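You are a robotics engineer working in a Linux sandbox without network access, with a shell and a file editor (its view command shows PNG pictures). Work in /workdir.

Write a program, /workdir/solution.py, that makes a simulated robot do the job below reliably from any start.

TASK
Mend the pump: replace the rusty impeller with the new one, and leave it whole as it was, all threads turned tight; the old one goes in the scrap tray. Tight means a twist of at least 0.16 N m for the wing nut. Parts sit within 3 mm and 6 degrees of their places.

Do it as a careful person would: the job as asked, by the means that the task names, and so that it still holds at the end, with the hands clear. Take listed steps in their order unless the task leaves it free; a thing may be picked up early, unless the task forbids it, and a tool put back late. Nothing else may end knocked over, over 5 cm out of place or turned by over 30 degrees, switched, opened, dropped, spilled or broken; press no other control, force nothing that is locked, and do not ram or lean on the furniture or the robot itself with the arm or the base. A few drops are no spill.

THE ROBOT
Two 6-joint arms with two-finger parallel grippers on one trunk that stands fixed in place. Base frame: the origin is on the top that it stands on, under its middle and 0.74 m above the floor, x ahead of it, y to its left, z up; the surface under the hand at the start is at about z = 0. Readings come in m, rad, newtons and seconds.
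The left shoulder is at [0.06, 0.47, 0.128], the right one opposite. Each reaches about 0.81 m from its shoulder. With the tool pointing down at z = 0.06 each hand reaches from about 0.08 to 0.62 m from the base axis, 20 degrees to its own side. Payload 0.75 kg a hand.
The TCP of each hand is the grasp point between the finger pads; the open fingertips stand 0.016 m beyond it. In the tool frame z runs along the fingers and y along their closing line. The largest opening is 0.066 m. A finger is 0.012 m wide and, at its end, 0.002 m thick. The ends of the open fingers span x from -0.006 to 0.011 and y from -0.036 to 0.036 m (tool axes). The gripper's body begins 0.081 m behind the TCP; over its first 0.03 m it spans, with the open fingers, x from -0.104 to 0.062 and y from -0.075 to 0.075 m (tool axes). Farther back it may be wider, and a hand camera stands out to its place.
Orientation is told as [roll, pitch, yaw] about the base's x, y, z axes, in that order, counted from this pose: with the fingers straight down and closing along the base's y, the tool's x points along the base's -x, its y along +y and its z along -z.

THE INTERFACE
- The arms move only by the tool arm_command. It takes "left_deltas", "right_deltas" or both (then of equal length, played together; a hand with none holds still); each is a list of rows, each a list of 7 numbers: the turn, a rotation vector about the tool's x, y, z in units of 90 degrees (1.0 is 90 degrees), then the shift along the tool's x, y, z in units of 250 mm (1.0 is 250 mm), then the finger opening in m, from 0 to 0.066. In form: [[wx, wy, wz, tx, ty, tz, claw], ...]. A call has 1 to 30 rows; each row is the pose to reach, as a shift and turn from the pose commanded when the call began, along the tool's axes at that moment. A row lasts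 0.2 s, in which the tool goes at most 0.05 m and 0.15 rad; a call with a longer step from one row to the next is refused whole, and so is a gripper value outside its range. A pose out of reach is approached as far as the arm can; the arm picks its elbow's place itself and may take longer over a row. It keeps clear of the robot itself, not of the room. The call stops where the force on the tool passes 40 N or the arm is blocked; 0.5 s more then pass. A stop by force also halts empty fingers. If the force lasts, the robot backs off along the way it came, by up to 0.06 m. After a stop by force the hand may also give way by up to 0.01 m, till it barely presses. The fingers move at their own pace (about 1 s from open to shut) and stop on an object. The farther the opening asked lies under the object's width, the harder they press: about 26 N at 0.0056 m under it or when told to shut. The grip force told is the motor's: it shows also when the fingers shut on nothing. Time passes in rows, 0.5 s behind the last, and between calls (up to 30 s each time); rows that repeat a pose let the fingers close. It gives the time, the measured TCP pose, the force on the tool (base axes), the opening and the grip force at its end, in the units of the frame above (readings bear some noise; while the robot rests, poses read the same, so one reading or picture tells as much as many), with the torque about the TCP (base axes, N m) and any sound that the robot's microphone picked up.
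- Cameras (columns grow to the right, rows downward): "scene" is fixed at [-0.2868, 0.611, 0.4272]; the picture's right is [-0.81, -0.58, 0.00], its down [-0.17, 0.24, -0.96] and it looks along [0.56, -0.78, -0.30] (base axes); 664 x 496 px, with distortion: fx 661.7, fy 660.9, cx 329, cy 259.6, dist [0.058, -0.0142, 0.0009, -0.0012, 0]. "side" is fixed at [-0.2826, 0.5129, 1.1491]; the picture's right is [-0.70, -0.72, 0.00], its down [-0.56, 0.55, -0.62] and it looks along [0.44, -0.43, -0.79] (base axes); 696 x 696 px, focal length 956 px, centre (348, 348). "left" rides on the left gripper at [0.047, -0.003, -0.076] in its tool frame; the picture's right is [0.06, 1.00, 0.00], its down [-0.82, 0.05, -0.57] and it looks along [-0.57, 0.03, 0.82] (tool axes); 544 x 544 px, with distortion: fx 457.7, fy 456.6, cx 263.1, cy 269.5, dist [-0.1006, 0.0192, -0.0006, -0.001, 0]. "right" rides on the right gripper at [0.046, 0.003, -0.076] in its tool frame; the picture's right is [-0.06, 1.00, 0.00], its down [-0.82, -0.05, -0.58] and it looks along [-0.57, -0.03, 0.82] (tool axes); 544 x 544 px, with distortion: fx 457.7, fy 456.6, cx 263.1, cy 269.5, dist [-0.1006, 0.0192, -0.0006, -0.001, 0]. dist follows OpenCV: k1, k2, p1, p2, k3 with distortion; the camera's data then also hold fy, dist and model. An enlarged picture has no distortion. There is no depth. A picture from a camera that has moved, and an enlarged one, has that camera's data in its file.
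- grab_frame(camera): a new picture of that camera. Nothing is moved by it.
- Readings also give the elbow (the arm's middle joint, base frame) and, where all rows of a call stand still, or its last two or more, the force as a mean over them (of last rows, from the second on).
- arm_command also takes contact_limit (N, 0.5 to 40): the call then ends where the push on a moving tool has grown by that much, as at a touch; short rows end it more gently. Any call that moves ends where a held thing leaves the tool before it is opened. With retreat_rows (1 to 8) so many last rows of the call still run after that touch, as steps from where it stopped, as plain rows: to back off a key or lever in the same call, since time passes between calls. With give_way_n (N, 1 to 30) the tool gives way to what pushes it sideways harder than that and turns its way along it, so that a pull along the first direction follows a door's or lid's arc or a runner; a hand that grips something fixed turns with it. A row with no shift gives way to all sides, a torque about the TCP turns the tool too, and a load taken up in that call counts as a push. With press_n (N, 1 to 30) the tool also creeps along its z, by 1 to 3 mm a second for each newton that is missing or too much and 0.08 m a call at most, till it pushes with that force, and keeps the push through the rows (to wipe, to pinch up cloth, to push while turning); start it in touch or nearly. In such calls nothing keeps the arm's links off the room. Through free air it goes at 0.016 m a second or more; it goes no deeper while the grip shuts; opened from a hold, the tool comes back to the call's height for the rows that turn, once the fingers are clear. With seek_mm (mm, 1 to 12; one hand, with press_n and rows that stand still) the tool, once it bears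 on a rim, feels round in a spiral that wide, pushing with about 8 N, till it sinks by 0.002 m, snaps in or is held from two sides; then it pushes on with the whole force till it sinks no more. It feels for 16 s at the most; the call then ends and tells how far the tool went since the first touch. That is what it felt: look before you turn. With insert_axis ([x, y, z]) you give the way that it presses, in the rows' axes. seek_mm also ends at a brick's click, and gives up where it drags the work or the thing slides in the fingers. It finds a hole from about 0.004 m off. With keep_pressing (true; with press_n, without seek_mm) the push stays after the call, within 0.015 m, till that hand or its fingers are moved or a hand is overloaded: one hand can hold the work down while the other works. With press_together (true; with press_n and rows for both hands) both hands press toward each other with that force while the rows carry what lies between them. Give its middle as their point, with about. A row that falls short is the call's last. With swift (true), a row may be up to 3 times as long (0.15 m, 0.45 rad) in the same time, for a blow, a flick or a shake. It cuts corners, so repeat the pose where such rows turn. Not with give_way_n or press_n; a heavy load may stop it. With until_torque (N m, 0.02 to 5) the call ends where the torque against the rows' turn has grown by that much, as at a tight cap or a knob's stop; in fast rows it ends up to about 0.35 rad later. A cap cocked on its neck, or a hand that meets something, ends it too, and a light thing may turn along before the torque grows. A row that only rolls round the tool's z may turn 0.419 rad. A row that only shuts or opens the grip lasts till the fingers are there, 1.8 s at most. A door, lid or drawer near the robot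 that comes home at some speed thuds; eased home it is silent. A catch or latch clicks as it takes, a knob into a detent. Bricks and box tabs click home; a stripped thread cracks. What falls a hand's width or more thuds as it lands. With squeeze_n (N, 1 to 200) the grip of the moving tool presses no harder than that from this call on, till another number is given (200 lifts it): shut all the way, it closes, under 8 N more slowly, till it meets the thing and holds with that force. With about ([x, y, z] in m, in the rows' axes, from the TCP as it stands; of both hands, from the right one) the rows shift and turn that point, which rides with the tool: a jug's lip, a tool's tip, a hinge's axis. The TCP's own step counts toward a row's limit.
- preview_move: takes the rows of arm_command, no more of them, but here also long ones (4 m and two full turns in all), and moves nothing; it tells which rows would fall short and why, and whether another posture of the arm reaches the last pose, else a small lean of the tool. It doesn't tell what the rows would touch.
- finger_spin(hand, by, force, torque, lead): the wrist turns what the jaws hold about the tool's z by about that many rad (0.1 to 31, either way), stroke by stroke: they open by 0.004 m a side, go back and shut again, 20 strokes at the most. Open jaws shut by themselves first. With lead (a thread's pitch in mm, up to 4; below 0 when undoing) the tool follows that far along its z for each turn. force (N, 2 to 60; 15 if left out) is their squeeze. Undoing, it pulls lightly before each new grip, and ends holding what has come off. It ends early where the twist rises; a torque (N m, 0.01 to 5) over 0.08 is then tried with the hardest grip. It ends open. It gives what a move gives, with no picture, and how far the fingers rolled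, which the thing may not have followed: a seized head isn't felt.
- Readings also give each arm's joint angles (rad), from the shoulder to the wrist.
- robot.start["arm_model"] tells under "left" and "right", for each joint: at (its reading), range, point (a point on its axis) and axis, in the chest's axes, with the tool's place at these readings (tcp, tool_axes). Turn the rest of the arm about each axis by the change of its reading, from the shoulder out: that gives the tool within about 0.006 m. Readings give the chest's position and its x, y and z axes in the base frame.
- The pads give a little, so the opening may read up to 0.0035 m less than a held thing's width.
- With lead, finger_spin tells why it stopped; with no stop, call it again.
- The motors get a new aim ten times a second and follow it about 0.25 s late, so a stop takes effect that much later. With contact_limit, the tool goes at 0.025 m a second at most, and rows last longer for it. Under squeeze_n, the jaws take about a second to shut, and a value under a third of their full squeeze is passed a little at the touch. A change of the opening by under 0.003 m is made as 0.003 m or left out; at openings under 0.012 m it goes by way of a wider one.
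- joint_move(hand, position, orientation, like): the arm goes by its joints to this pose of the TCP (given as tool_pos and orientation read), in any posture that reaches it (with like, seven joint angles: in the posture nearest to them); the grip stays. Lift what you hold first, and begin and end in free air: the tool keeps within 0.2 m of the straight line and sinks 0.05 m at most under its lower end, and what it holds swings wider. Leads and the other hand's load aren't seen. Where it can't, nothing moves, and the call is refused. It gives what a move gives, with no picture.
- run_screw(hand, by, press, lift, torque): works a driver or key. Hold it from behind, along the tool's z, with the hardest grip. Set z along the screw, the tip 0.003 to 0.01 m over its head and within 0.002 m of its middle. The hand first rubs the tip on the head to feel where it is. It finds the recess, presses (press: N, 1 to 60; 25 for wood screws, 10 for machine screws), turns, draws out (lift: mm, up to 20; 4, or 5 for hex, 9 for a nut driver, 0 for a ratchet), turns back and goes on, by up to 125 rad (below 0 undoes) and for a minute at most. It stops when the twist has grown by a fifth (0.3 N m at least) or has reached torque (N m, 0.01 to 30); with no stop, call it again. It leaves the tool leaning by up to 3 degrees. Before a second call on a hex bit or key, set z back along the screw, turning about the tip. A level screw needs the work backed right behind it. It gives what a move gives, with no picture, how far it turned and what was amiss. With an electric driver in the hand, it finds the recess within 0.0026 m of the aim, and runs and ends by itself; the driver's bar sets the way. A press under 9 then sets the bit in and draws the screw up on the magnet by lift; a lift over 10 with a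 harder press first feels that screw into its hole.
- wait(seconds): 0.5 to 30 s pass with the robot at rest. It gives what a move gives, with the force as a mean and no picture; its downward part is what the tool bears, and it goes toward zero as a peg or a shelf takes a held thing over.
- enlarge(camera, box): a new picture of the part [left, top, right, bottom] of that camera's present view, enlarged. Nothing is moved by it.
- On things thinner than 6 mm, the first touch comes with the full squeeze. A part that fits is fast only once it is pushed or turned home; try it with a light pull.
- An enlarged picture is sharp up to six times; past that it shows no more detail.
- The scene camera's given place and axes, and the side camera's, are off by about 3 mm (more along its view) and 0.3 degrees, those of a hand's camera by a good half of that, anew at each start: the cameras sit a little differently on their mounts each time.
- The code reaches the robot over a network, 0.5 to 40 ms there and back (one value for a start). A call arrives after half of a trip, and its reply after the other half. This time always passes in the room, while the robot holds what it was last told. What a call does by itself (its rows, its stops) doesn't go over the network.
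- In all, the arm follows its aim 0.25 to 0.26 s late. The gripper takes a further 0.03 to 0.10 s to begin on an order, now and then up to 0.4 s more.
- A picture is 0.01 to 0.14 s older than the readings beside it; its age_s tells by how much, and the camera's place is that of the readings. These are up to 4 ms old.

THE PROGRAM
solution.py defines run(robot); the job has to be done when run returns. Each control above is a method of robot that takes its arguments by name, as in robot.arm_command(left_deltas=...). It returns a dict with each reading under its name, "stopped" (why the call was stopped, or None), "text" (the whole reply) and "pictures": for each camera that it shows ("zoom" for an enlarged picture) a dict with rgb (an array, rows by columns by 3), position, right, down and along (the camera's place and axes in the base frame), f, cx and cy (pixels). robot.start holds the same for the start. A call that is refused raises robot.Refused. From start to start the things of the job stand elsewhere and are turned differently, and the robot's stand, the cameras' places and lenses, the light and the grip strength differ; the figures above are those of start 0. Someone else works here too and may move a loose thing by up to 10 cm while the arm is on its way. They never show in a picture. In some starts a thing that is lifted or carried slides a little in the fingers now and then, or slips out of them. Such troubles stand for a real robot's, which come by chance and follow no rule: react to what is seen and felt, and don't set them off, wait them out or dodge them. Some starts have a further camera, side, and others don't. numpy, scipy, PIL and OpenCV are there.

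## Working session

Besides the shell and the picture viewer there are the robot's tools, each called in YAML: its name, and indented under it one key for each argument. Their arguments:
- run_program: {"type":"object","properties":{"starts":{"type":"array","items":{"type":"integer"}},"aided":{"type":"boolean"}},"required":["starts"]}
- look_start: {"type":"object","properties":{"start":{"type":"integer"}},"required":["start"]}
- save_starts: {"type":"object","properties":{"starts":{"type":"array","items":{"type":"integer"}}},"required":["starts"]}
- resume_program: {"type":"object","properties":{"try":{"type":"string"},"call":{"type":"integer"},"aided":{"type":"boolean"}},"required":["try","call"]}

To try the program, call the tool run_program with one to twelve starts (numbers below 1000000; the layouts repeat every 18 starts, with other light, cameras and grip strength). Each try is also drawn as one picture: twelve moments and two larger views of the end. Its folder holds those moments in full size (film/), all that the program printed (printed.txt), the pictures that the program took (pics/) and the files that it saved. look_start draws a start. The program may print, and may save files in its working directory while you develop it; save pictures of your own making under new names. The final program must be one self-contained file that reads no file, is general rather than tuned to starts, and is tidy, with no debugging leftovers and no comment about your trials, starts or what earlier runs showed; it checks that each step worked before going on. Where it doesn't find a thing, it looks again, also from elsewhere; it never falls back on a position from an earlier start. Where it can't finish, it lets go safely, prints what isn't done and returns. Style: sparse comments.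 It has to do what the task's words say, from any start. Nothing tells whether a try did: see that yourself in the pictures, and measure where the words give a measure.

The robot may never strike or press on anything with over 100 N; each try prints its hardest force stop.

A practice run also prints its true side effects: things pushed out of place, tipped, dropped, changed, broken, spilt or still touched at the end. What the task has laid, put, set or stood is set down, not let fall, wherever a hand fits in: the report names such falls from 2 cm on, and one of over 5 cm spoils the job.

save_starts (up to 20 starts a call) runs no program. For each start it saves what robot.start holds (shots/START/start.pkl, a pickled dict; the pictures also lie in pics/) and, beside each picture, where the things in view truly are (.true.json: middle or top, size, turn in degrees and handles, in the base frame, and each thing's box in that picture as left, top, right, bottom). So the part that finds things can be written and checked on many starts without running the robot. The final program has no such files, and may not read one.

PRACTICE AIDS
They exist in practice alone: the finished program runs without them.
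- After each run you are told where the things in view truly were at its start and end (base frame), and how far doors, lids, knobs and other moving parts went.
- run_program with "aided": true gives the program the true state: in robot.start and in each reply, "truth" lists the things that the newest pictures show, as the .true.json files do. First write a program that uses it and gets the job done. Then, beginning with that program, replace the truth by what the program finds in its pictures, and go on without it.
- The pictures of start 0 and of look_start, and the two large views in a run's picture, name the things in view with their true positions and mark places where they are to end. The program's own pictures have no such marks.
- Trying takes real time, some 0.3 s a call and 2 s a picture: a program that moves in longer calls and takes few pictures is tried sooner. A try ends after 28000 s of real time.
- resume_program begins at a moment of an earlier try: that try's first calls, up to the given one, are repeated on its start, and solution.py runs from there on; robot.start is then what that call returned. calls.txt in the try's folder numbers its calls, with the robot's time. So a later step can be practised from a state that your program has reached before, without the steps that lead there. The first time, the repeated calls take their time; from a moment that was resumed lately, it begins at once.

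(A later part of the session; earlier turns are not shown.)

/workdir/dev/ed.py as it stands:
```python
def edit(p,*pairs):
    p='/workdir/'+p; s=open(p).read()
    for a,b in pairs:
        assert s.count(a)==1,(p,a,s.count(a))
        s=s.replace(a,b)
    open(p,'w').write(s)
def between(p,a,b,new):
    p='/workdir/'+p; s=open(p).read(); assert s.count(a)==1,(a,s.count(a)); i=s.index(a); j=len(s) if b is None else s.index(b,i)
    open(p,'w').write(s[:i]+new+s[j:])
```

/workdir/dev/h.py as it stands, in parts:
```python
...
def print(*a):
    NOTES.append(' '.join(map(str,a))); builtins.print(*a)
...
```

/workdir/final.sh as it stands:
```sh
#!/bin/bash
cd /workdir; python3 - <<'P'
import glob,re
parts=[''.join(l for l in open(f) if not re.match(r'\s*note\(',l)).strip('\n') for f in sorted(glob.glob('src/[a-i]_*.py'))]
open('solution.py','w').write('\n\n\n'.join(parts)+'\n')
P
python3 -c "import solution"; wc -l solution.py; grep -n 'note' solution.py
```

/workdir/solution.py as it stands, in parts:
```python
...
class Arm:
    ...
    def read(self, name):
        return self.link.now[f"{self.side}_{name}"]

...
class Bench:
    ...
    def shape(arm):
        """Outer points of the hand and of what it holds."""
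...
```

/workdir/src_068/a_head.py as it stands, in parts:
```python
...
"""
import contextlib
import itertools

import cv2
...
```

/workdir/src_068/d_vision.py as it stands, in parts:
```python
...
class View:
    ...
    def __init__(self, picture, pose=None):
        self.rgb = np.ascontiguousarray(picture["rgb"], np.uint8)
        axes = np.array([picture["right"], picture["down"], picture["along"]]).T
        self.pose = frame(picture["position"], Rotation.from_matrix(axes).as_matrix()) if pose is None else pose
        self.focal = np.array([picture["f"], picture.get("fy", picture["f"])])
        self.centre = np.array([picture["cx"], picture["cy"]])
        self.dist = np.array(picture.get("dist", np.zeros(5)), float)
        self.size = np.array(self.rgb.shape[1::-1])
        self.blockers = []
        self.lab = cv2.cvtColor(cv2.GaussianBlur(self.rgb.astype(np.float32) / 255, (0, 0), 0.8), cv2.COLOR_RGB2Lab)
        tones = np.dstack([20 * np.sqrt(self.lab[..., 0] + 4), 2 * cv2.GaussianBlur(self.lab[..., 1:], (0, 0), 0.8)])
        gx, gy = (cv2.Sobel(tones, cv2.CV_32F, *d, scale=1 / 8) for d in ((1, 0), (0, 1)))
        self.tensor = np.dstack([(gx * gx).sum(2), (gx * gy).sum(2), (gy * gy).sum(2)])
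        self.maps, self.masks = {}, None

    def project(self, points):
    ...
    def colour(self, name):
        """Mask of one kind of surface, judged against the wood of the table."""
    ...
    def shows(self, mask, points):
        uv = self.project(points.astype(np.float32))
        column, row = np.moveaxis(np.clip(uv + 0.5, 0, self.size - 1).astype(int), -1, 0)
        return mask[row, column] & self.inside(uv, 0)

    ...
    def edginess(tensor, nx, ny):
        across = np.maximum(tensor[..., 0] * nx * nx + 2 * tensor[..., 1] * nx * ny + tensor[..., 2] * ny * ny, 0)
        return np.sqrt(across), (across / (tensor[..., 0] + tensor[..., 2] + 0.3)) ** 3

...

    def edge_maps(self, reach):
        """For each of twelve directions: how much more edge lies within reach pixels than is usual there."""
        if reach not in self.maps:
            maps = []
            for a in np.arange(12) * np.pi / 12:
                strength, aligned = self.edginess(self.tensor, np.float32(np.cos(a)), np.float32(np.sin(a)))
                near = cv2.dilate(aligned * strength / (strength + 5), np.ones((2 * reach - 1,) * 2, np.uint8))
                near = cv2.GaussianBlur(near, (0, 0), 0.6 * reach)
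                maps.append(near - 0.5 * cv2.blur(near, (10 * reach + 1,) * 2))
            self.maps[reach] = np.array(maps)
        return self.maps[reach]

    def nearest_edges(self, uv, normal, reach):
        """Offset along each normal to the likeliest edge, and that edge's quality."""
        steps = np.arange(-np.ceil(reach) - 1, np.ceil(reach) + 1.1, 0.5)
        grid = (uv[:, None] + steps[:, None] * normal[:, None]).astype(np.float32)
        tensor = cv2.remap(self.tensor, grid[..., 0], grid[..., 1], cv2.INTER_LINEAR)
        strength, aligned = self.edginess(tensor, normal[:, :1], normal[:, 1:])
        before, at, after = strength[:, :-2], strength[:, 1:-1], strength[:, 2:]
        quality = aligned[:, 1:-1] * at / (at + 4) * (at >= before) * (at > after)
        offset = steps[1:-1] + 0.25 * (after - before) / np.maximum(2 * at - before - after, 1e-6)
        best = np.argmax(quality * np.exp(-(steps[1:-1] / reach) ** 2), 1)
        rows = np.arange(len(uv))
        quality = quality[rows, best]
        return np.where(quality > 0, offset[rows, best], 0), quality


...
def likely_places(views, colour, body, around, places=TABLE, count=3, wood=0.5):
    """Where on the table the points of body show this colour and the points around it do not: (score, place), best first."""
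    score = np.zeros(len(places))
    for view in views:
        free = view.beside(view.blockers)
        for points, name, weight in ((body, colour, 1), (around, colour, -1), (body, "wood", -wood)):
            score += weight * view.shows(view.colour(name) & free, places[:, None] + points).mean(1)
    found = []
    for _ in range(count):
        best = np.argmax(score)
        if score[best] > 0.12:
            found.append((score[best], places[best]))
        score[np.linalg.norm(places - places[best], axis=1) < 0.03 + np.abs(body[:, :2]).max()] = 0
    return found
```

run_program:
  starts: [324,325,326,327,328,329,330,331,332,333,334,335]

```text
start 324: the program ran to its end; ended at 1006 s after 773 calls; force stops 0; side effects: none; picture: runs/069_start324/film.png
truly, at the start (base frame, m): new impeller middle [0.186, -0.137, 0.014], turned 3.0 degrees; pump cover middle [0.31, -0.003, 0.109], turned -90.0 degrees; wing nut middle [0.31, 0.055, 0.113], turned -90.0 degrees; wing nut middle [0.31, -0.061, 0.113], turned -90.0 degrees; rusty impeller middle [0.31, -0.003, 0.094], turned -90.0 degrees; scrap top [0.271, 0.153, 0.004], turned 179.0 degrees; scrap tray middle [0.271, 0.153, 0.014], turned 179.0 degrees; pump leaflet middle [0.614, -0.097, 0.133], turned -93.0 degrees
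truly, at the end (base frame, m): new impeller middle [0.31, -0.003, 0.094], turned 29.0 degrees; pump cover middle [0.309, -0.003, 0.109], turned -90.0 degrees; wing nut middle [0.31, 0.055, 0.113], turned -65.0 degrees; wing nut middle [0.31, -0.061, 0.113], turned 37.0 degrees; rusty impeller middle [0.271, 0.152, 0.018], turned -41.0 degrees; scrap top [0.271, 0.153, 0.004], turned 179.0 degrees; scrap tray middle [0.271, 0.153, 0.014], turned 179.0 degrees; tool battery middle [0.33, 0.79, 0.168], turned -90.0 degrees
The pump is mended.

start 325: the program ran to its end; ended at 1032 s after 787 calls; force stops 0; side effects: none; picture: runs/069_start325/film.png
truly, at the start (base frame, m): new impeller middle [0.395, -0.327, 0.014], turned 28.0 degrees; pump cover middle [0.26, -0.053, 0.109], turned -90.0 degrees; wing nut middle [0.26, 0.005, 0.113], turned -90.0 degrees; wing nut middle [0.26, -0.111, 0.113], turned -90.0 degrees; rusty impeller middle [0.26, -0.053, 0.094], turned -90.0 degrees; scrap top [0.265, 0.163, 0.004], turned -22.0 degrees; scrap tray middle [0.265, 0.163, 0.014], turned -22.0 degrees; pump leaflet middle [0.565, 0.075, 0.133], turned -91.0 degrees
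truly, at the end (base frame, m): new impeller middle [0.26, -0.053, 0.094], turned 30.0 degrees; pump cover middle [0.26, -0.053, 0.109], turned -90.0 degrees; wing nut middle [0.26, 0.005, 0.113], turned -80.0 degrees; wing nut middle [0.26, -0.111, 0.113], turned 45.0 degrees; rusty impeller middle [0.266, 0.161, 0.018], turned -5.0 degrees; scrap top [0.265, 0.163, 0.004], turned -22.0 degrees; scrap tray middle [0.265, 0.163, 0.014], turned -22.0 degrees; tool battery middle [0.28, 0.74, 0.168], turned -90.0 degrees
The pump is mended.

start 326: the program ran to its end; ended at 1021 s after 799 calls; force stops 0; side effects: none; picture: runs/069_start326/film.png
truly, at the start (base frame, m): new impeller middle [0.282, -0.158, 0.014], turned 107.0 degrees; pump cover middle [0.26, -0.053, 0.109], turned -90.0 degrees; wing nut middle [0.26, 0.005, 0.113], turned -90.0 degrees; wing nut middle [0.26, -0.111, 0.113], turned -90.0 degrees; rusty impeller middle [0.26, -0.053, 0.094], turned -90.0 degrees; scrap top [0.171, 0.138, 0.004], turned -105.0 degrees; scrap tray middle [0.171, 0.138, 0.014], turned -105.0 degrees; pump leaflet middle [0.477, -0.063, 0.133], turned -101.0 degrees
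truly, at the end (base frame, m): new impeller middle [0.26, -0.053, 0.094], turned 29.0 degrees; pump cover middle [0.26, -0.053, 0.109], turned -90.0 degrees; wing nut middle [0.26, 0.005, 0.113], turned -76.0 degrees; wing nut middle [0.26, -0.111, 0.113], turned 38.0 degrees; rusty impeller middle [0.171, 0.137, 0.018], turned -81.0 degrees; scrap top [0.171, 0.138, 0.004], turned -105.0 degrees; scrap tray middle [0.171, 0.138, 0.014], turned -105.0 degrees; tool battery middle [0.28, 0.74, 0.168], turned -90.0 degrees; pump leaflet middle [0.477, -0.063, 0.133], turned -101.0 degrees
The pump is mended.

start 327: the program ran to its end; ended at 908 s after 697 calls; force stops 0; side effects: none; picture: runs/069_start327/film.png
truly, at the start (base frame, m): new impeller middle [0.384, -0.203, 0.014], turned 8.0 degrees; pump cover middle [0.31, -0.003, 0.109], turned -90.0 degrees; wing nut middle [0.31, 0.055, 0.113], turned -90.0 degrees; wing nut middle [0.31, -0.061, 0.113], turned -90.0 degrees; rusty impeller middle [0.31, -0.003, 0.094], turned -90.0 degrees; scrap top [0.381, 0.133, 0.004], turned -93.0 degrees; scrap tray middle [0.381, 0.133, 0.014], turned -93.0 degrees; pump leaflet middle [0.605, -0.097, 0.133], turned -96.0 degrees
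truly, at the end (base frame, m): new impeller middle [0.31, -0.003, 0.094], turned 30.0 degrees; pump cover middle [0.309, -0.003, 0.109], turned -90.0 degrees; wing nut middle [0.31, 0.055, 0.113], turned -79.0 degrees; wing nut middle [0.31, -0.061, 0.113], turned 30.0 degrees; rusty impeller middle [0.383, 0.133, 0.018], turned -119.0 degrees; scrap top [0.381, 0.133, 0.004], turned -93.0 degrees; scrap tray middle [0.381, 0.133, 0.014], turned -93.0 degrees; tool battery middle [0.33, 0.79, 0.168], turned -90.0 degrees
The pump is mended.

start 328: the program ran to its end; ended at 1061 s after 815 calls; force stops 0; side effects: none; picture: runs/069_start328/film.png
truly, at the start (base frame, m): new impeller middle [0.199, -0.182, 0.014], turned -134.0 degrees; pump cover middle [0.31, -0.053, 0.109], turned -90.0 degrees; wing nut middle [0.31, 0.005, 0.113], turned -90.0 degrees; wing nut middle [0.31, -0.111, 0.113], turned -90.0 degrees; rusty impeller middle [0.31, -0.053, 0.094], turned -90.0 degrees; scrap top [0.384, 0.069, 0.004], turned -2.0 degrees; scrap tray middle [0.384, 0.069, 0.014], turned -2.0 degrees; pump leaflet middle [0.591, 0.037, 0.133], turned -94.0 degrees
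truly, at the end (base frame, m): new impeller middle [0.31, -0.053, 0.094], turned -90.0 degrees; pump cover middle [0.31, -0.053, 0.109], turned -90.0 degrees; wing nut middle [0.31, 0.005, 0.113], turned -72.0 degrees; wing nut middle [0.31, -0.111, 0.113], turned 24.0 degrees; rusty impeller middle [0.384, 0.069, 0.018], turned -17.0 degrees; scrap top [0.384, 0.069, 0.004], turned -2.0 degrees; tool battery middle [0.33, 0.74, 0.168], turned -90.0 degrees; scrap tray middle [0.384, 0.069, 0.014], turned -2.0 degrees
While trying to take off the right wing nut: the right wing nut slipped out of the fingers
While trying to put the rusty impeller in the scrap tray: the rusty impeller slipped out of the fingers
The pump is mended.

start 329: the program ran to its end; ended at 1015 s after 828 calls; force stops 0; side effects: none; picture: runs/069_start329/film.png
truly, at the start (base frame, m): new impeller middle [0.275, -0.156, 0.014], turned -112.0 degrees; pump cover middle [0.31, -0.003, 0.109], turned -90.0 degrees; wing nut middle [0.31, 0.055, 0.113], turned -90.0 degrees; wing nut middle [0.31, -0.061, 0.113], turned -90.0 degrees; scrap top [0.356, 0.206, 0.004], turned -82.0 degrees; scrap tray middle [0.356, 0.206, 0.014], turned -82.0 degrees; pump leaflet middle [0.592, -0.075, 0.133], turned -79.0 degrees
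truly, at the end (base frame, m): new impeller middle [0.31, -0.003, 0.094], turned -91.0 degrees; pump cover middle [0.31, -0.003, 0.109], turned -90.0 degrees; wing nut middle [0.31, 0.055, 0.113], turned -77.0 degrees; wing nut middle [0.31, -0.061, 0.113], turned 43.0 degrees; rusty impeller middle [0.357, 0.207, 0.018], turned -131.0 degrees; scrap top [0.356, 0.206, 0.004], turned -82.0 degrees; scrap tray middle [0.356, 0.206, 0.014], turned -82.0 degrees; tool battery middle [0.33, 0.79, 0.168], turned -90.0 degrees
While trying to put the rusty impeller in the scrap tray: the rusty impeller slipped out of the fingers
The pump is mended.

start 330: the program ran to its end; ended at 1005 s after 793 calls; force stops 0; side effects: none; picture: runs/069_start330/film.png
truly, at the start (base frame, m): new impeller middle [0.426, -0.166, 0.014], turned 174.0 degrees; pump cover middle [0.26, 0.047, 0.109], turned -90.0 degrees; wing nut middle [0.26, 0.105, 0.113], turned -90.0 degrees; wing nut middle [0.26, -0.011, 0.113], turned -90.0 degrees; rusty impeller middle [0.26, 0.047, 0.094], turned -90.0 degrees; scrap top [0.261, 0.18, 0.004], turned 156.0 degrees; pump leaflet middle [0.48, 0.173, 0.133], turned -81.0 degrees; scrap tray middle [0.261, 0.18, 0.014], turned 156.0 degrees
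truly, at the end (base frame, m): new impeller middle [0.26, 0.047, 0.094], turned 150.0 degrees; pump cover middle [0.26, 0.047, 0.109], turned -90.0 degrees; wing nut middle [0.26, 0.105, 0.113], turned -77.0 degrees; wing nut middle [0.26, -0.011, 0.113], turned 40.0 degrees; rusty impeller middle [0.261, 0.18, 0.018], turned -114.0 degrees; scrap top [0.261, 0.18, 0.004], turned 156.0 degrees; scrap tray middle [0.261, 0.18, 0.014], turned 156.0 degrees; pump leaflet middle [0.48, 0.173, 0.133], turned -81.0 degrees
The pump is mended.

start 331: the program did not end by itself; ended at 46 s after 25 calls; force stops 0; side effects: none; picture: runs/069_start331/film.png
truly, at the start (base frame, m): new impeller middle [0.264, -0.213, 0.014], turned -18.0 degrees; pump cover middle [0.26, 0.047, 0.109], turned -90.0 degrees; wing nut middle [0.26, 0.105, 0.113], turned -90.0 degrees; wing nut middle [0.26, -0.011, 0.113], turned -90.0 degrees; rusty impeller middle [0.26, 0.047, 0.094], turned -90.0 degrees; scrap top [0.168, 0.194, 0.004], turned -55.0 degrees; pump leaflet middle [0.565, 0.125, 0.133], turned -90.0 degrees; scrap tray middle [0.168, 0.194, 0.014], turned -55.0 degrees
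truly, at the end (base frame, m): new impeller middle [0.264, -0.213, 0.014], turned -18.0 degrees; pump cover middle [0.26, 0.047, 0.109], turned -90.0 degrees; wing nut middle [0.26, 0.105, 0.113], turned -90.0 degrees; wing nut middle [0.26, -0.011, 0.113], turned -90.0 degrees; rusty impeller middle [0.26, 0.047, 0.094], turned -90.0 degrees; scrap top [0.168, 0.194, 0.004], turned -55.0 degrees; scrap tray middle [0.168, 0.194, 0.014], turned -55.0 degrees; pump leaflet middle [0.565, 0.125, 0.133], turned -90.0 degrees

start 332: the program ran to its end; ended at 1052 s after 824 calls; force stops 0; side effects: none; picture: runs/069_start332/film.png
truly, at the start (base frame, m): new impeller middle [0.298, -0.086, 0.014], turned 179.0 degrees; pump cover middle [0.31, 0.047, 0.109], turned -90.0 degrees; wing nut middle [0.31, 0.105, 0.113], turned -90.0 degrees; wing nut middle [0.31, -0.011, 0.113], turned -90.0 degrees; rusty impeller middle [0.31, 0.047, 0.094], turned -90.0 degrees; scrap top [0.406, 0.245, 0.004], turned -117.0 degrees; scrap tray middle [0.406, 0.245, 0.014], turned -117.0 degrees; pump leaflet middle [0.602, 0.105, 0.133], turned -89.0 degrees
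truly, at the end (base frame, m): new impeller middle [0.31, 0.047, 0.094], turned 150.0 degrees; pump cover middle [0.31, 0.047, 0.109], turned -90.0 degrees; wing nut middle [0.31, 0.105, 0.113], turned -71.0 degrees; wing nut middle [0.31, -0.011, 0.113], turned 41.0 degrees; rusty impeller middle [0.407, 0.245, 0.018], turned -147.0 degrees; scrap top [0.406, 0.245, 0.004], turned -117.0 degrees; scrap tray middle [0.406, 0.245, 0.014], turned -117.0 degrees
The pump is mended.

start 333: the program ran to its end; ended at 995 s after 789 calls; force stops 0; side effects: none; picture: runs/069_start333/film.png
truly, at the start (base frame, m): new impeller middle [0.17, 0.108, 0.014], turned -170.0 degrees; pump cover middle [0.26, 0.047, 0.109], turned -90.0 degrees; wing nut middle [0.26, 0.105, 0.113], turned -90.0 degrees; wing nut middle [0.26, -0.011, 0.113], turned -90.0 degrees; scrap top [0.232, 0.259, 0.004], turned -109.0 degrees; scrap tray middle [0.232, 0.259, 0.014], turned -109.0 degrees; pump leaflet middle [0.509, 0.116, 0.133], turned -81.0 degrees
truly, at the end (base frame, m): new impeller middle [0.26, 0.047, 0.094], turned -90.0 degrees; pump cover middle [0.26, 0.047, 0.109], turned -90.0 degrees; wing nut middle [0.26, 0.105, 0.113], turned -78.0 degrees; wing nut middle [0.26, -0.011, 0.113], turned 42.0 degrees; rusty impeller middle [0.234, 0.258, 0.018], turned -130.0 degrees; scrap top [0.232, 0.259, 0.004], turned -109.0 degrees; scrap tray middle [0.232, 0.259, 0.014], turned -109.0 degrees; pump leaflet middle [0.509, 0.116, 0.133], turned -81.0 degrees
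While trying to fit the new impeller: the new impeller is no longer where it was
The pump is mended.

start 334: the program ran to its end; ended at 952 s after 750 calls; force stops 0; side effects: none; picture: runs/069_start334/film.png
truly, at the start (base frame, m): new impeller middle [0.27, -0.074, 0.014], turned -132.0 degrees; pump cover middle [0.26, 0.047, 0.109], turned -90.0 degrees; wing nut middle [0.26, 0.105, 0.113], turned -90.0 degrees; wing nut middle [0.26, -0.011, 0.113], turned -90.0 degrees; rusty impeller middle [0.26, 0.047, 0.094], turned -90.0 degrees; scrap top [0.326, 0.185, 0.004], turned -75.0 degrees; scrap tray middle [0.326, 0.185, 0.014], turned -75.0 degrees; pump leaflet middle [0.551, -0.066, 0.133], turned -94.0 degrees
truly, at the end (base frame, m): new impeller middle [0.26, 0.047, 0.094], turned -92.0 degrees; pump cover middle [0.26, 0.047, 0.109], turned -90.0 degrees; wing nut middle [0.26, 0.105, 0.113], turned -87.0 degrees; wing nut middle [0.26, -0.011, 0.113], turned 39.0 degrees; rusty impeller middle [0.327, 0.183, 0.018], turned -116.0 degrees; scrap top [0.326, 0.185, 0.004], turned -75.0 degrees; scrap tray middle [0.326, 0.185, 0.014], turned -75.0 degrees
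The pump is mended.

start 335: the program ran to its end; ended at 952 s after 740 calls; force stops 0; side effects: none; picture: runs/069_start335/film.png
truly, at the start (base frame, m): new impeller middle [0.289, -0.258, 0.014], turned 50.0 degrees; pump cover middle [0.21, -0.003, 0.109], turned -90.0 degrees; wing nut middle [0.21, 0.055, 0.113], turned -90.0 degrees; wing nut middle [0.21, -0.061, 0.113], turned -90.0 degrees; rusty impeller middle [0.21, -0.003, 0.094], turned -90.0 degrees; scrap top [0.299, 0.235, 0.004], turned -120.0 degrees; scrap tray middle [0.299, 0.235, 0.014], turned -120.0 degrees; pump leaflet middle [0.5, -0.032, 0.133], turned -93.0 degrees
truly, at the end (base frame, m): new impeller middle [0.21, -0.003, 0.094], turned 28.0 degrees; pump cover middle [0.209, -0.003, 0.109], turned -90.0 degrees; wing nut middle [0.21, 0.055, 0.113], turned -63.0 degrees; wing nut middle [0.21, -0.061, 0.113], turned 39.0 degrees; rusty impeller middle [0.3, 0.233, 0.018], turned -121.0 degrees; scrap top [0.299, 0.235, 0.004], turned -120.0 degrees; scrap tray middle [0.299, 0.235, 0.014], turned -120.0 degrees; tool battery middle [0.23, 0.79, 0.168], turned -90.0 degrees
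The pump is mended.
```

```bash
cd /workdir; d=runs/069_start331; ls -la --time-style=full-iso $d $d/pics | cut -c1-130 | grep -v json; cat $d/printed.txt; cat $d/calls.txt | tr '\n' ';'; echo; ls -ld --time-style=full-iso runs/069_*/film.png | cut -c30-; free -m; dmesg 2>/dev/null | tail -5; cat /sys/fs/cgroup/memory.max /sys/fs/cgroup/memory.events /sys/fs/cgroup/memory.peak 2>/dev/null; df -h /workdir | tail -1
```

```text
runs/069_start331:
total 1400
drwxr-xr-x   4 agent agent    4096 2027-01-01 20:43:24.577915931 +0000 .
drwxr-xr-x 252 agent agent   12288 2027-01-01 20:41:49.001911900 +0000 ..
-rw-r--r--   1 agent agent     524 1970-01-01 00:00:00.000000000 +0000 calls.txt
drwxr-xr-x   2 agent agent    4096 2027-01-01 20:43:24.569915931 +0000 film
-rw-r--r--   1 agent agent 1310523 1970-01-01 00:00:00.000000000 +0000 film.png
drwxr-xr-x   2 agent agent    4096 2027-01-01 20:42:04.520881529 +0000 pics
-rw-r--r--   1 agent agent       0 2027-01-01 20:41:15.149043595 +0000 printed.txt
-rw-r--r--   1 agent agent   92479 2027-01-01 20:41:14.868853565 +0000 solution.py

runs/069_start331/pics:
total 5636
drwxr-xr-x 2 agent agent   4096 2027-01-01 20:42:04.520881529 +0000 .
drwxr-xr-x 4 agent agent   4096 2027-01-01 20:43:24.577915931 +0000 ..
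-rw-r--r-- 1 agent agent 371122 1970-01-01 00:00:00.000000000 +0000 000_left.png
-rw-r--r-- 1 agent agent 347002 1970-01-01 00:00:00.000000000 +0000 000_right.png
-rw-r--r-- 1 agent agent 505378 1970-01-01 00:00:00.000000000 +0000 000_scene.png
-rw-r--r-- 1 agent agent 836322 1970-01-01 00:00:00.000000000 +0000 000_side.png
-rw-r--r-- 1 agent agent 374231 1970-01-01 00:00:00.000000000 +0000 006_left.png
-rw-r--r-- 1 agent agent 383453 1970-01-01 00:00:00.000000000 +0000 009_left.png
-rw-r--r-- 1 agent agent 385945 1970-01-01 00:00:00.000000000 +0000 011_left.png
-rw-r--r-- 1 agent agent 369609 1970-01-01 00:00:00.000000000 +0000 014_left.png
-rw-r--r-- 1 agent agent 360252 1970-01-01 00:00:00.000000000 +0000 016_left.png
-rw-r--r-- 1 agent agent 345073 1970-01-01 00:00:00.000000000 +0000 022_right.png
-rw-r--r-- 1 agent agent 363545 1970-01-01 00:00:00.000000000 +0000 024_right.png
-rw-r--r-- 1 agent agent 351572 1970-01-01 00:00:00.000000000 +0000 027_right.png
-rw-r--r-- 1 agent agent 341947 1970-01-01 00:00:00.000000000 +0000 029_right.png
-rw-r--r-- 1 agent agent 343910 1970-01-01 00:00:00.000000000 +0000 032_right.png
1 2.9 s joint_move;2 5.2 s joint_move;3 5.9 s arm_command;4 8.9 s arm_command;5 8.9 s grab_frame;6 12.0 s arm_command;7 12.0 s grab_frame;8 16.6 s arm_command;9 16.6 s grab_frame;10 19.3 s arm_command;11 19.3 s grab_frame;12 23.4 s arm_command;13 23.4 s grab_frame;14 24.8 s arm_command;15 28.1 s arm_command;16 31.9 s arm_command;17 31.9 s grab_frame;18 35.1 s arm_command;19 35.1 s grab_frame;20 39.6 s arm_command;21 39.6 s grab_frame;22 42.4 s arm_command;23 42.4 s grab_frame;24 46.4 s arm_command;25 46.5 s grab_frame;
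222 1970-01-01 00:00:00.000000000 +0000 runs/069_start324/film.png
697 1970-01-01 00:00:00.000000000 +0000 runs/069_start325/film.png
416 1970-01-01 00:00:00.000000000 +0000 runs/069_start326/film.png
376 1970-01-01 00:00:00.000000000 +0000 runs/069_start327/film.png
993 1970-01-01 00:00:00.000000000 +0000 runs/069_start328/film.png
686 1970-01-01 00:00:00.000000000 +0000 runs/069_start329/film.png
312 1970-01-01 00:00:00.000000000 +0000 runs/069_start330/film.png
523 1970-01-01 00:00:00.000000000 +0000 runs/069_start331/film.png
445 1970-01-01 00:00:00.000000000 +0000 runs/069_start332/film.png
638 1970-01-01 00:00:00.000000000 +0000 runs/069_start333/film.png
200 1970-01-01 00:00:00.000000000 +0000 runs/069_start334/film.png
965 1970-01-01 00:00:00.000000000 +0000 runs/069_start335/film.png
               total        used        free      shared  buff/cache   available
Mem:            3984         331        3503          13         377        3653
Swap:              0           0           0
/dev/vda        252G  6.6G   75G   9% /
```

save_starts:
  starts: [313]

```text
shots/313: start.pkl, pics/000_scene.true.json, pics/000_right.true.json, pics/000_left.true.json, pics/000_side.true.json
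```

```bash
cd /workdir; python3 dev/mem.py dev/sol_068.py 068_start313 313 2000 2>&1 | tail -30; echo OLD; python3 dev/mem.py dev/sol_062.py 068_start313 313 25 2>&1 | tail -12
```

```text
22 [394, 394] 17.6
24 [428, 428] 18.8
26 [502, 375] 24.3
While trying to take off the cover: operands could not be broadcast together with shapes (7,7) (8,7) 
Traceback (most recent call last):
  File "/workdir/dev/mem.py", line 30, in <module>
    r=Robot(); S.run(r); print('end',r.n,peak(),r.off,round(time.process_time(),1))
               ~~~~~^^^
  File "/workdir/dev/sol_068.py", line 1806, in run
    while steps and job.attempt(*steps[0]):
                    ~~~~~~~~~~~^^^^^^^^^^^
  File "/workdir/dev/sol_068.py", line 1795, in attempt
    self.recover()
    ~~~~~~~~~~~~^^
  File "/workdir/dev/sol_068.py", line 1290, in recover
    arm.move(lift(arm.pose, np.clip(0.2 - arm.pose[2, 3], 0, 0.04)), step=0.01)
    ~~~~~~~~^^^^^^^^^^^^^^^^^^^^^^^^^^^^^^^^^^^^^^^^^^^^^^^^^^^^^^^^^^^^^^^^^^^
  File "/workdir/dev/sol_068.py", line 651, in move
    return self.send(rows, **options)
           ~~~~~~~~~^^^^^^^^^^^^^^^^^
  File "/workdir/dev/sol_068.py", line 613, in send
    self.link.do("arm_command", **{self.side + "_deltas": rows}, **options)
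    ~~~~~~~~~~~~^^^^^^^^^^^^^^^^^^^^^^^^^^^^^^^^^^^^^^^^^^^^^^^^^^^^^^^^^^^
  File "/workdir/dev/sol_068.py", line 515, in do
    self.now = getattr(self.robot, control)(**arguments)
               ~~~~~~~~~~~~~~~~~~~~~~~~~~~~^^^^^^^^^^^^^
  File "/workdir/dev/mem.py", line 25, in f
    s.tick(); e=log[s.n]
                ~~~^^^^^
KeyError: 249
OLD
libs [51, 50]
import [92, 92]
1 [237, 201] 1.9
10 [254, 254] 6.3
12 [277, 277] 8.0
14 [297, 297] 9.9
20 [318, 318] 13.9
22 [339, 339] 15.5
24 [361, 361] 17.4
26 [382, 382] 19.4
largest difference in rows 0.0429725030647119
```

```bash
cd /workdir; python3 - <<'P'
exec(open('dev/ed.py').read())
edit('src/a_head.py',("import contextlib\n","import contextlib\nimport functools\n"))
edit('src/d_vision.py',("        self.maps, self.masks = {}, None\n","        self.masks = None\n"))
between('src/d_vision.py',"    def edge_maps(self, reach):","    def nearest_edges(",'''    @functools.lru_cache(maxsize=1)
    def edge_maps(self, reach):
        """For each of twelve directions: how much more edge lies within reach pixels than is usual there."""
        maps = np.empty((12, *self.rgb.shape[:2]), np.float32)
        for k, a in enumerate(np.arange(12) * np.pi / 12):
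            strength, aligned = self.edginess(self.tensor, np.float32(np.cos(a)), np.float32(np.sin(a)))
            near = cv2.dilate(aligned * strength / (strength + 5), np.ones((2 * reach - 1,) * 2, np.uint8))
            near = cv2.GaussianBlur(near, (0, 0), 0.6 * reach)
            maps[k] = near - 0.5 * cv2.blur(near, (10 * reach + 1,) * 2)
        return maps

''')
P
grep -n "\.maps" src/*; ./final.sh; sed -i 's/if a.endswith(.deltas.): s.off=.*/if a.endswith("deltas"): s.sent.append(np.array(k[a]))/; s/n=0; last=0; off=0/n=0; last=0; off=0; sent=[]/; s/print(.largest difference in rows.,s.off)/print("rows",sum(np.abs(x).sum() for x in s.sent))/' dev/mem.py; python3 dev/mem.py solution.py 068_start313 313 240 2>&1 | tail -12;  python3 dev/mem.py dev/sol_068.py 068_start313 313 240 2>&1 | tail -2
```

```text
1813 solution.py
libs [51, 50]
import [92, 92]
1 [237, 181] 1.8
22 [250, 250] 9.7
26 [289, 195] 15.6
241 [289, 173] 22.3
rows 690.6192391984678
241 [506, 228] 30.4
rows 690.6192391984678
```

```bash
cd /workdir; python3 - <<'P'
exec(open('dev/ed.py').read())
edit('src/d_vision.py',("            score += weight * view.shows(view.colour(name) & free, places[:, None] + points).mean(1)\n",
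"""            mask = view.colour(name) & free
            score += weight * np.concatenate([view.shows(mask, some[:, None] + points).mean(1) for some in np.array_split(places, 8)])
"""))
P
./final.sh; python3 dev/unused.py; awk 'length>140' solution.py | wc -l; python3 dev/mem.py solution.py 068_start313 313 240 2>&1 | tail -6; rm -rf src_070; cp -r src src_070; cp solution.py dev/sol_070.py
```

```text
1814 solution.py
0
12 [215, 215] 9.3
20 [235, 235] 13.7
22 [249, 249] 14.8
26 [286, 286] 21.1
241 [286, 239] 28.7
rows 690.6192391984678
```

```bash
cd /workdir; python3 - <<'P'
exec(open('dev/ed.py').read())
edit('src/d_vision.py',("""            mask = view.colour(name) & free
            score += weight * np.concatenate([view.shows(mask, some[:, None] + points).mean(1) for some in np.array_split(places, 8)])
""","            score += weight * view.shows(view.colour(name) & free, places[:, None] + points).mean(1)\n"))
P
./final.sh; python3 dev/unused.py; awk 'length>140' solution.py | wc -l; python3 dev/mem.py solution.py 068_start313 313 240 2>&1 | tail -2; rm -rf src_070; cp -r src src_070; cp solution.py dev/sol_070.py; diff dev/sol_068.py solution.py | grep -c '^[<>]'
```

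```text
1813 solution.py
0
241 [288, 190] 31.9
rows 690.6192391984678
20
```

run_program:
  starts: [331,336,337,338,339,340,341,342,343,344,345,346]

```text
start 331: the program ran to its end; ended at 1094 s after 865 calls; force stops 0; side effects: none; picture: runs/071_start331/film.png
truly, at the start (base frame, m): new impeller middle [0.264, -0.213, 0.014], turned -18.0 degrees; pump cover middle [0.26, 0.047, 0.109], turned -90.0 degrees; wing nut middle [0.26, 0.105, 0.113], turned -90.0 degrees; wing nut middle [0.26, -0.011, 0.113], turned -90.0 degrees; rusty impeller middle [0.26, 0.047, 0.094], turned -90.0 degrees; scrap top [0.168, 0.194, 0.004], turned -55.0 degrees; pump leaflet middle [0.565, 0.125, 0.133], turned -90.0 degrees; scrap tray middle [0.168, 0.194, 0.014], turned -55.0 degrees
truly, at the end (base frame, m): new impeller middle [0.26, 0.047, 0.094], turned -33.0 degrees; pump cover middle [0.26, 0.047, 0.109], turned -90.0 degrees; wing nut middle [0.26, 0.105, 0.113], turned -71.0 degrees; wing nut middle [0.26, -0.011, 0.113], turned 45.0 degrees; rusty impeller middle [0.17, 0.193, 0.018], turned -97.0 degrees; scrap top [0.168, 0.194, 0.004], turned -55.0 degrees; scrap tray middle [0.168, 0.194, 0.014], turned -55.0 degrees; pump leaflet middle [0.565, 0.125, 0.133], turned -90.0 degrees
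While trying to take off the cover: the cover slipped out of the fingers
The pump is mended.

start 336: the program ran to its end; ended at 1043 s after 837 calls; force stops 0; side effects: none; picture: runs/071_start336/film.png
truly, at the start (base frame, m): new impeller middle [0.332, -0.186, 0.014], turned -106.0 degrees; pump cover middle [0.26, 0.047, 0.109], turned -90.0 degrees; wing nut middle [0.26, 0.105, 0.113], turned -90.0 degrees; wing nut middle [0.26, -0.011, 0.113], turned -90.0 degrees; rusty impeller middle [0.26, 0.047, 0.094], turned -90.0 degrees; scrap top [0.21, 0.21, 0.004], turned 153.0 degrees; pump leaflet middle [0.524, 0.171, 0.133], turned -80.0 degrees; scrap tray middle [0.21, 0.21, 0.014], turned 153.0 degrees
truly, at the end (base frame, m): new impeller middle [0.26, 0.047, 0.094], turned -150.0 degrees; pump cover middle [0.26, 0.047, 0.109], turned -90.0 degrees; wing nut middle [0.26, 0.105, 0.113], turned -86.0 degrees; wing nut middle [0.26, -0.011, 0.113], turned 33.0 degrees; rusty impeller middle [0.211, 0.21, 0.018], turned -85.0 degrees; scrap top [0.21, 0.21, 0.004], turned 153.0 degrees; scrap tray middle [0.21, 0.21, 0.014], turned 153.0 degrees; pump leaflet middle [0.524, 0.171, 0.133], turned -80.0 degrees
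The pump is mended.

start 337: the program ran to its end; ended at 950 s after 715 calls; force stops 0; side effects: none; picture: runs/071_start337/film.png
truly, at the start (base frame, m): new impeller middle [0.292, -0.136, 0.014], turned -80.0 degrees; pump cover middle [0.31, -0.003, 0.109], turned -90.0 degrees; wing nut middle [0.31, 0.055, 0.113], turned -90.0 degrees; wing nut middle [0.31, -0.061, 0.113], turned -90.0 degrees; rusty impeller middle [0.31, -0.003, 0.094], turned -90.0 degrees; scrap top [0.294, 0.17, 0.004], turned -44.0 degrees; scrap tray middle [0.294, 0.17, 0.014], turned -44.0 degrees; pump leaflet middle [0.533, 0.049, 0.133], turned -75.0 degrees
truly, at the end (base frame, m): new impeller middle [0.31, -0.003, 0.094], turned -31.0 degrees; pump cover middle [0.31, -0.003, 0.109], turned -91.0 degrees; wing nut middle [0.31, 0.055, 0.113], turned -77.0 degrees; wing nut middle [0.31, -0.061, 0.113], turned 42.0 degrees; rusty impeller middle [0.296, 0.169, 0.018], turned -74.0 degrees; scrap top [0.294, 0.17, 0.004], turned -44.0 degrees; scrap tray middle [0.294, 0.17, 0.014], turned -44.0 degrees; tool battery middle [0.33, 0.79, 0.168], turned -90.0 degrees
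The pump is mended.

start 338: the program ran to its end; ended at 1076 s after 853 calls; force stops 0; side effects: none; picture: runs/071_start338/film.png
truly, at the start (base frame, m): new impeller middle [0.171, -0.005, 0.014], turned 34.0 degrees; pump cover middle [0.26, -0.053, 0.109], turned -90.0 degrees; wing nut middle [0.26, 0.005, 0.113], turned -90.0 degrees; wing nut middle [0.26, -0.111, 0.113], turned -90.0 degrees; rusty impeller middle [0.26, -0.053, 0.094], turned -90.0 degrees; scrap top [0.242, 0.119, 0.004], turned -101.0 degrees; scrap tray middle [0.242, 0.119, 0.014], turned -101.0 degrees; pump leaflet middle [0.537, 0.045, 0.133], turned -89.0 degrees
truly, at the end (base frame, m): new impeller middle [0.26, -0.053, 0.094], turned 89.0 degrees; pump cover middle [0.26, -0.053, 0.109], turned -90.0 degrees; wing nut middle [0.26, 0.005, 0.113], turned -70.0 degrees; wing nut middle [0.26, -0.111, 0.113], turned 38.0 degrees; rusty impeller middle [0.242, 0.117, 0.018], turned -19.0 degrees; scrap top [0.242, 0.119, 0.004], turned -101.0 degrees; scrap tray middle [0.242, 0.119, 0.014], turned -101.0 degrees
The pump is mended.

start 339: the program ran to its end; ended at 987 s after 771 calls; force stops 0; side effects: none; picture: runs/071_start339/film.png
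truly, at the start (base frame, m): new impeller middle [0.351, -0.184, 0.014], turned 114.0 degrees; pump cover middle [0.31, -0.003, 0.109], turned -90.0 degrees; wing nut middle [0.31, 0.055, 0.113], turned -90.0 degrees; wing nut middle [0.31, -0.061, 0.113], turned -90.0 degrees; rusty impeller middle [0.31, -0.003, 0.094], turned -90.0 degrees; scrap top [0.273, 0.158, 0.004], turned -138.0 degrees; scrap tray middle [0.273, 0.158, 0.014], turned -138.0 degrees; pump leaflet middle [0.543, -0.042, 0.133], turned -91.0 degrees
truly, at the end (base frame, m): new impeller middle [0.31, -0.003, 0.094], turned 90.0 degrees; pump cover middle [0.31, -0.004, 0.109], turned -90.0 degrees; wing nut middle [0.31, 0.055, 0.113], turned -71.0 degrees; wing nut middle [0.31, -0.061, 0.113], turned 40.0 degrees; rusty impeller middle [0.273, 0.158, 0.018], turned -147.0 degrees; scrap top [0.273, 0.158, 0.004], turned -138.0 degrees; scrap tray middle [0.273, 0.158, 0.014], turned -138.0 degrees
The pump is mended.

start 340: the program ran to its end; ended at 940 s after 713 calls; force stops 0; side effects: none; picture: runs/071_start340/film.png
truly, at the start (base frame, m): new impeller middle [0.312, -0.116, 0.014], turned -33.0 degrees; pump cover middle [0.31, -0.003, 0.109], turned -90.0 degrees; wing nut middle [0.31, 0.055, 0.113], turned -90.0 degrees; wing nut middle [0.31, -0.061, 0.113], turned -90.0 degrees; rusty impeller middle [0.31, -0.003, 0.094], turned -90.0 degrees; scrap top [0.389, 0.122, 0.004], turned 172.0 degrees; scrap tray middle [0.389, 0.122, 0.014], turned 172.0 degrees; pump leaflet middle [0.611, -0.133, 0.133], turned -85.0 degrees
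truly, at the end (base frame, m): new impeller middle [0.31, -0.003, 0.094], turned -91.0 degrees; pump cover middle [0.309, -0.003, 0.109], turned -90.0 degrees; wing nut middle [0.31, 0.055, 0.113], turned -71.0 degrees; wing nut middle [0.31, -0.061, 0.113], turned 2.0 degrees; rusty impeller middle [0.389, 0.121, 0.018], turned -73.0 degrees; scrap top [0.389, 0.122, 0.004], turned 172.0 degrees; scrap tray middle [0.389, 0.122, 0.014], turned 172.0 degrees; tool battery middle [0.33, 0.79, 0.168], turned -90.0 degrees
The pump is mended.

start 341: the program ran to its end; ended at 993 s after 763 calls; force stops 0; side effects: none; picture: runs/071_start341/film.png
truly, at the start (base frame, m): new impeller middle [0.202, -0.237, 0.014], turned -44.0 degrees; pump cover middle [0.16, 0.047, 0.109], turned -90.0 degrees; wing nut middle [0.16, 0.105, 0.113], turned -90.0 degrees; wing nut middle [0.16, -0.011, 0.113], turned -90.0 degrees; scrap top [0.164, 0.281, 0.004], turned -76.0 degrees; pump leaflet middle [0.383, 0.071, 0.133], turned -90.0 degrees; scrap tray middle [0.164, 0.281, 0.014], turned -76.0 degrees
truly, at the end (base frame, m): new impeller middle [0.16, 0.047, 0.094], turned -30.0 degrees; pump cover middle [0.16, 0.047, 0.109], turned -90.0 degrees; wing nut middle [0.16, 0.105, 0.113], turned -71.0 degrees; wing nut middle [0.16, -0.011, 0.113], turned 26.0 degrees; rusty impeller middle [0.164, 0.281, 0.018], turned -119.0 degrees; scrap top [0.164, 0.281, 0.004], turned -76.0 degrees; scrap tray middle [0.164, 0.281, 0.014], turned -76.0 degrees; pump leaflet middle [0.383, 0.071, 0.133], turned -90.0 degrees
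While trying to fit the cover: the cover is no longer where it was
The pump is mended.

start 342: the program ran to its end; ended at 989 s after 776 calls; force stops 0; side effects: none; picture: runs/071_start342/film.png
truly, at the start (base frame, m): new impeller middle [0.186, -0.137, 0.014], turned 3.0 degrees; pump cover middle [0.31, -0.003, 0.109], turned -90.0 degrees; wing nut middle [0.31, 0.055, 0.113], turned -90.0 degrees; wing nut middle [0.31, -0.061, 0.113], turned -90.0 degrees; rusty impeller middle [0.31, -0.003, 0.094], turned -90.0 degrees; scrap top [0.271, 0.153, 0.004], turned 179.0 degrees; scrap tray middle [0.271, 0.153, 0.014], turned 179.0 degrees; pump leaflet middle [0.614, -0.097, 0.133], turned -93.0 degrees
truly, at the end (base frame, m): new impeller middle [0.31, -0.003, 0.094], turned 29.0 degrees; pump cover middle [0.31, -0.003, 0.109], turned -90.0 degrees; wing nut middle [0.31, 0.055, 0.113], turned -70.0 degrees; wing nut middle [0.31, -0.061, 0.113], turned 38.0 degrees; rusty impeller middle [0.271, 0.152, 0.018], turned -38.0 degrees; scrap top [0.271, 0.153, 0.004], turned 179.0 degrees; scrap tray middle [0.271, 0.153, 0.014], turned 179.0 degrees; tool battery middle [0.33, 0.79, 0.168], turned -90.0 degrees
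The pump is mended.

start 343: the program ran to its end; ended at 1048 s after 802 calls; force stops 0; side effects: none; picture: runs/071_start343/film.png
truly, at the start (base frame, m): new impeller middle [0.395, -0.327, 0.014], turned 28.0 degrees; pump cover middle [0.26, -0.053, 0.109], turned -90.0 degrees; wing nut middle [0.26, 0.005, 0.113], turned -90.0 degrees; wing nut middle [0.26, -0.111, 0.113], turned -90.0 degrees; rusty impeller middle [0.26, -0.053, 0.094], turned -90.0 degrees; scrap top [0.265, 0.163, 0.004], turned -22.0 degrees; scrap tray middle [0.265, 0.163, 0.014], turned -22.0 degrees; pump leaflet middle [0.565, 0.075, 0.133], turned -91.0 degrees
truly, at the end (base frame, m): new impeller middle [0.26, -0.053, 0.094], turned 30.0 degrees; pump cover middle [0.26, -0.053, 0.109], turned -90.0 degrees; wing nut middle [0.26, 0.005, 0.113], turned -72.0 degrees; wing nut middle [0.26, -0.111, 0.113], turned 40.0 degrees; rusty impeller middle [0.268, 0.162, 0.018], turned -5.0 degrees; scrap top [0.265, 0.163, 0.004], turned -22.0 degrees; scrap tray middle [0.265, 0.163, 0.014], turned -22.0 degrees; tool battery middle [0.28, 0.74, 0.168], turned -90.0 degrees
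The pump is mended.

start 344: the program ran to its end; ended at 1160 s after 886 calls; force stops 0; side effects: none; picture: runs/071_start344/film.png
truly, at the start (base frame, m): new impeller middle [0.282, -0.158, 0.014], turned 107.0 degrees; pump cover middle [0.26, -0.053, 0.109], turned -90.0 degrees; wing nut middle [0.26, 0.005, 0.113], turned -90.0 degrees; wing nut middle [0.26, -0.111, 0.113], turned -90.0 degrees; rusty impeller middle [0.26, -0.053, 0.094], turned -90.0 degrees; scrap top [0.171, 0.138, 0.004], turned -105.0 degrees; pump leaflet middle [0.477, -0.063, 0.133], turned -101.0 degrees; scrap tray middle [0.171, 0.138, 0.014], turned -105.0 degrees
truly, at the end (base frame, m): new impeller middle [0.26, -0.053, 0.094], turned 29.0 degrees; pump cover middle [0.26, -0.053, 0.109], turned -90.0 degrees; wing nut middle [0.26, 0.005, 0.113], turned -70.0 degrees; wing nut middle [0.26, -0.111, 0.113], turned 24.0 degrees; rusty impeller middle [0.17, 0.137, 0.018], turned -82.0 degrees; scrap top [0.171, 0.138, 0.004], turned -105.0 degrees; scrap tray middle [0.171, 0.138, 0.014], turned -105.0 degrees; tool battery middle [0.28, 0.74, 0.168], turned -90.0 degrees; pump leaflet middle [0.477, -0.063, 0.133], turned -101.0 degrees
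While trying to take off the cover: the cover slipped out of the fingers
While trying to put the rusty impeller in the scrap tray: the fingers missed the rusty impeller
The pump is mended.

start 345: the program ran to its end; ended at 989 s after 762 calls; force stops 0; side effects: none; picture: runs/071_start345/film.png
truly, at the start (base frame, m): new impeller middle [0.384, -0.203, 0.014], turned 8.0 degrees; pump cover middle [0.31, -0.003, 0.109], turned -90.0 degrees; wing nut middle [0.31, 0.055, 0.113], turned -90.0 degrees; wing nut middle [0.31, -0.061, 0.113], turned -90.0 degrees; rusty impeller middle [0.31, -0.003, 0.094], turned -90.0 degrees; scrap top [0.381, 0.133, 0.004], turned -93.0 degrees; scrap tray middle [0.381, 0.133, 0.014], turned -93.0 degrees; pump leaflet middle [0.605, -0.098, 0.133], turned -96.0 degrees
truly, at the end (base frame, m): new impeller middle [0.31, -0.003, 0.094], turned 29.0 degrees; pump cover middle [0.309, -0.003, 0.109], turned -90.0 degrees; wing nut middle [0.31, 0.055, 0.113], turned -69.0 degrees; wing nut middle [0.31, -0.061, 0.113], turned 36.0 degrees; rusty impeller middle [0.383, 0.13, 0.018], turned -118.0 degrees; scrap top [0.381, 0.133, 0.004], turned -93.0 degrees; scrap tray middle [0.381, 0.133, 0.014], turned -93.0 degrees; tool battery middle [0.33, 0.79, 0.168], turned -90.0 degrees
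The pump is mended.

start 346: the program ran to its end; ended at 990 s after 757 calls; force stops 0; side effects: none; picture: runs/071_start346/film.png
truly, at the start (base frame, m): new impeller middle [0.199, -0.182, 0.014], turned -134.0 degrees; pump cover middle [0.31, -0.053, 0.109], turned -90.0 degrees; wing nut middle [0.31, 0.005, 0.113], turned -90.0 degrees; wing nut middle [0.31, -0.111, 0.113], turned -90.0 degrees; rusty impeller middle [0.31, -0.053, 0.094], turned -90.0 degrees; scrap top [0.384, 0.069, 0.004], turned -2.0 degrees; scrap tray middle [0.384, 0.069, 0.014], turned -2.0 degrees; pump leaflet middle [0.591, 0.037, 0.133], turned -94.0 degrees
truly, at the end (base frame, m): new impeller middle [0.31, -0.053, 0.094], turned -91.0 degrees; pump cover middle [0.31, -0.053, 0.109], turned -90.0 degrees; wing nut middle [0.31, 0.005, 0.113], turned -74.0 degrees; wing nut middle [0.31, -0.111, 0.113], turned 50.0 degrees; rusty impeller middle [0.385, 0.068, 0.018], turned 32.0 degrees; scrap top [0.384, 0.069, 0.004], turned -2.0 degrees; tool battery middle [0.33, 0.74, 0.168], turned -90.0 degrees; scrap tray middle [0.384, 0.069, 0.014], turned -2.0 degrees
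The pump is mended.
```

```bash
cd /workdir; cmp solution.py runs/071_start346/solution.py && echo "same as the tested file"; python3 - <<'P'
import glob,cv2,numpy as np
num=lambda p:int(p.split('/')[-1].split('_')[0])
tiles=[]
for d in sorted(glob.glob('runs/071_start*')):
    ps=sorted(glob.glob(d+'/pics/*.png'),key=num)
    t=np.hstack([cv2.resize(cv2.imread(p),(200,200),interpolation=cv2.INTER_AREA) for p in (ps[-3],ps[-1])]); cv2.putText(t,d[-3:],(4,20),0,0.7,(0,255,255),2); tiles.append(t)
rows=[np.hstack(tiles[i:i+4]) for i in range(0,12,4)]
for s in (331,344):
    ps=[p for p in sorted(glob.glob('runs/071_start%d/pics/*.png'%s),key=num) if num(p)>0]
    print(s,[p.split('/')[-1][:-4] for p in ps[16:32]])
    ims=[cv2.resize(cv2.imread(p),(200,200),interpolation=cv2.INTER_AREA) for p in ps[17:25]]
    for im,p in zip(ims,ps[17:25]): cv2.putText(im,'%d %s'%(s,p.split('/')[-1][:-4]),(4,16),0,0.5,(0,255,255),1)
    rows.append(np.hstack(ims))
cv2.imwrite('v/end071.png',np.vstack(rows))
P
```

```text
same as the tested file
331 ['269_right', '271_right', '297_left', '299_left', '304_left', '314_left', '318_left', '325_left', '327_left', '335_left', '460_left', '462_left', '464_left', '472_left', '475_left', '479_right']
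344 ['271_right', '275_right', '290_right', '297_right', '299_right', '305_right', '316_right', '322_right', '330_right', '332_right', '341_right', '474_right', '504_right', '506_right', '515_left', '520_left']
```

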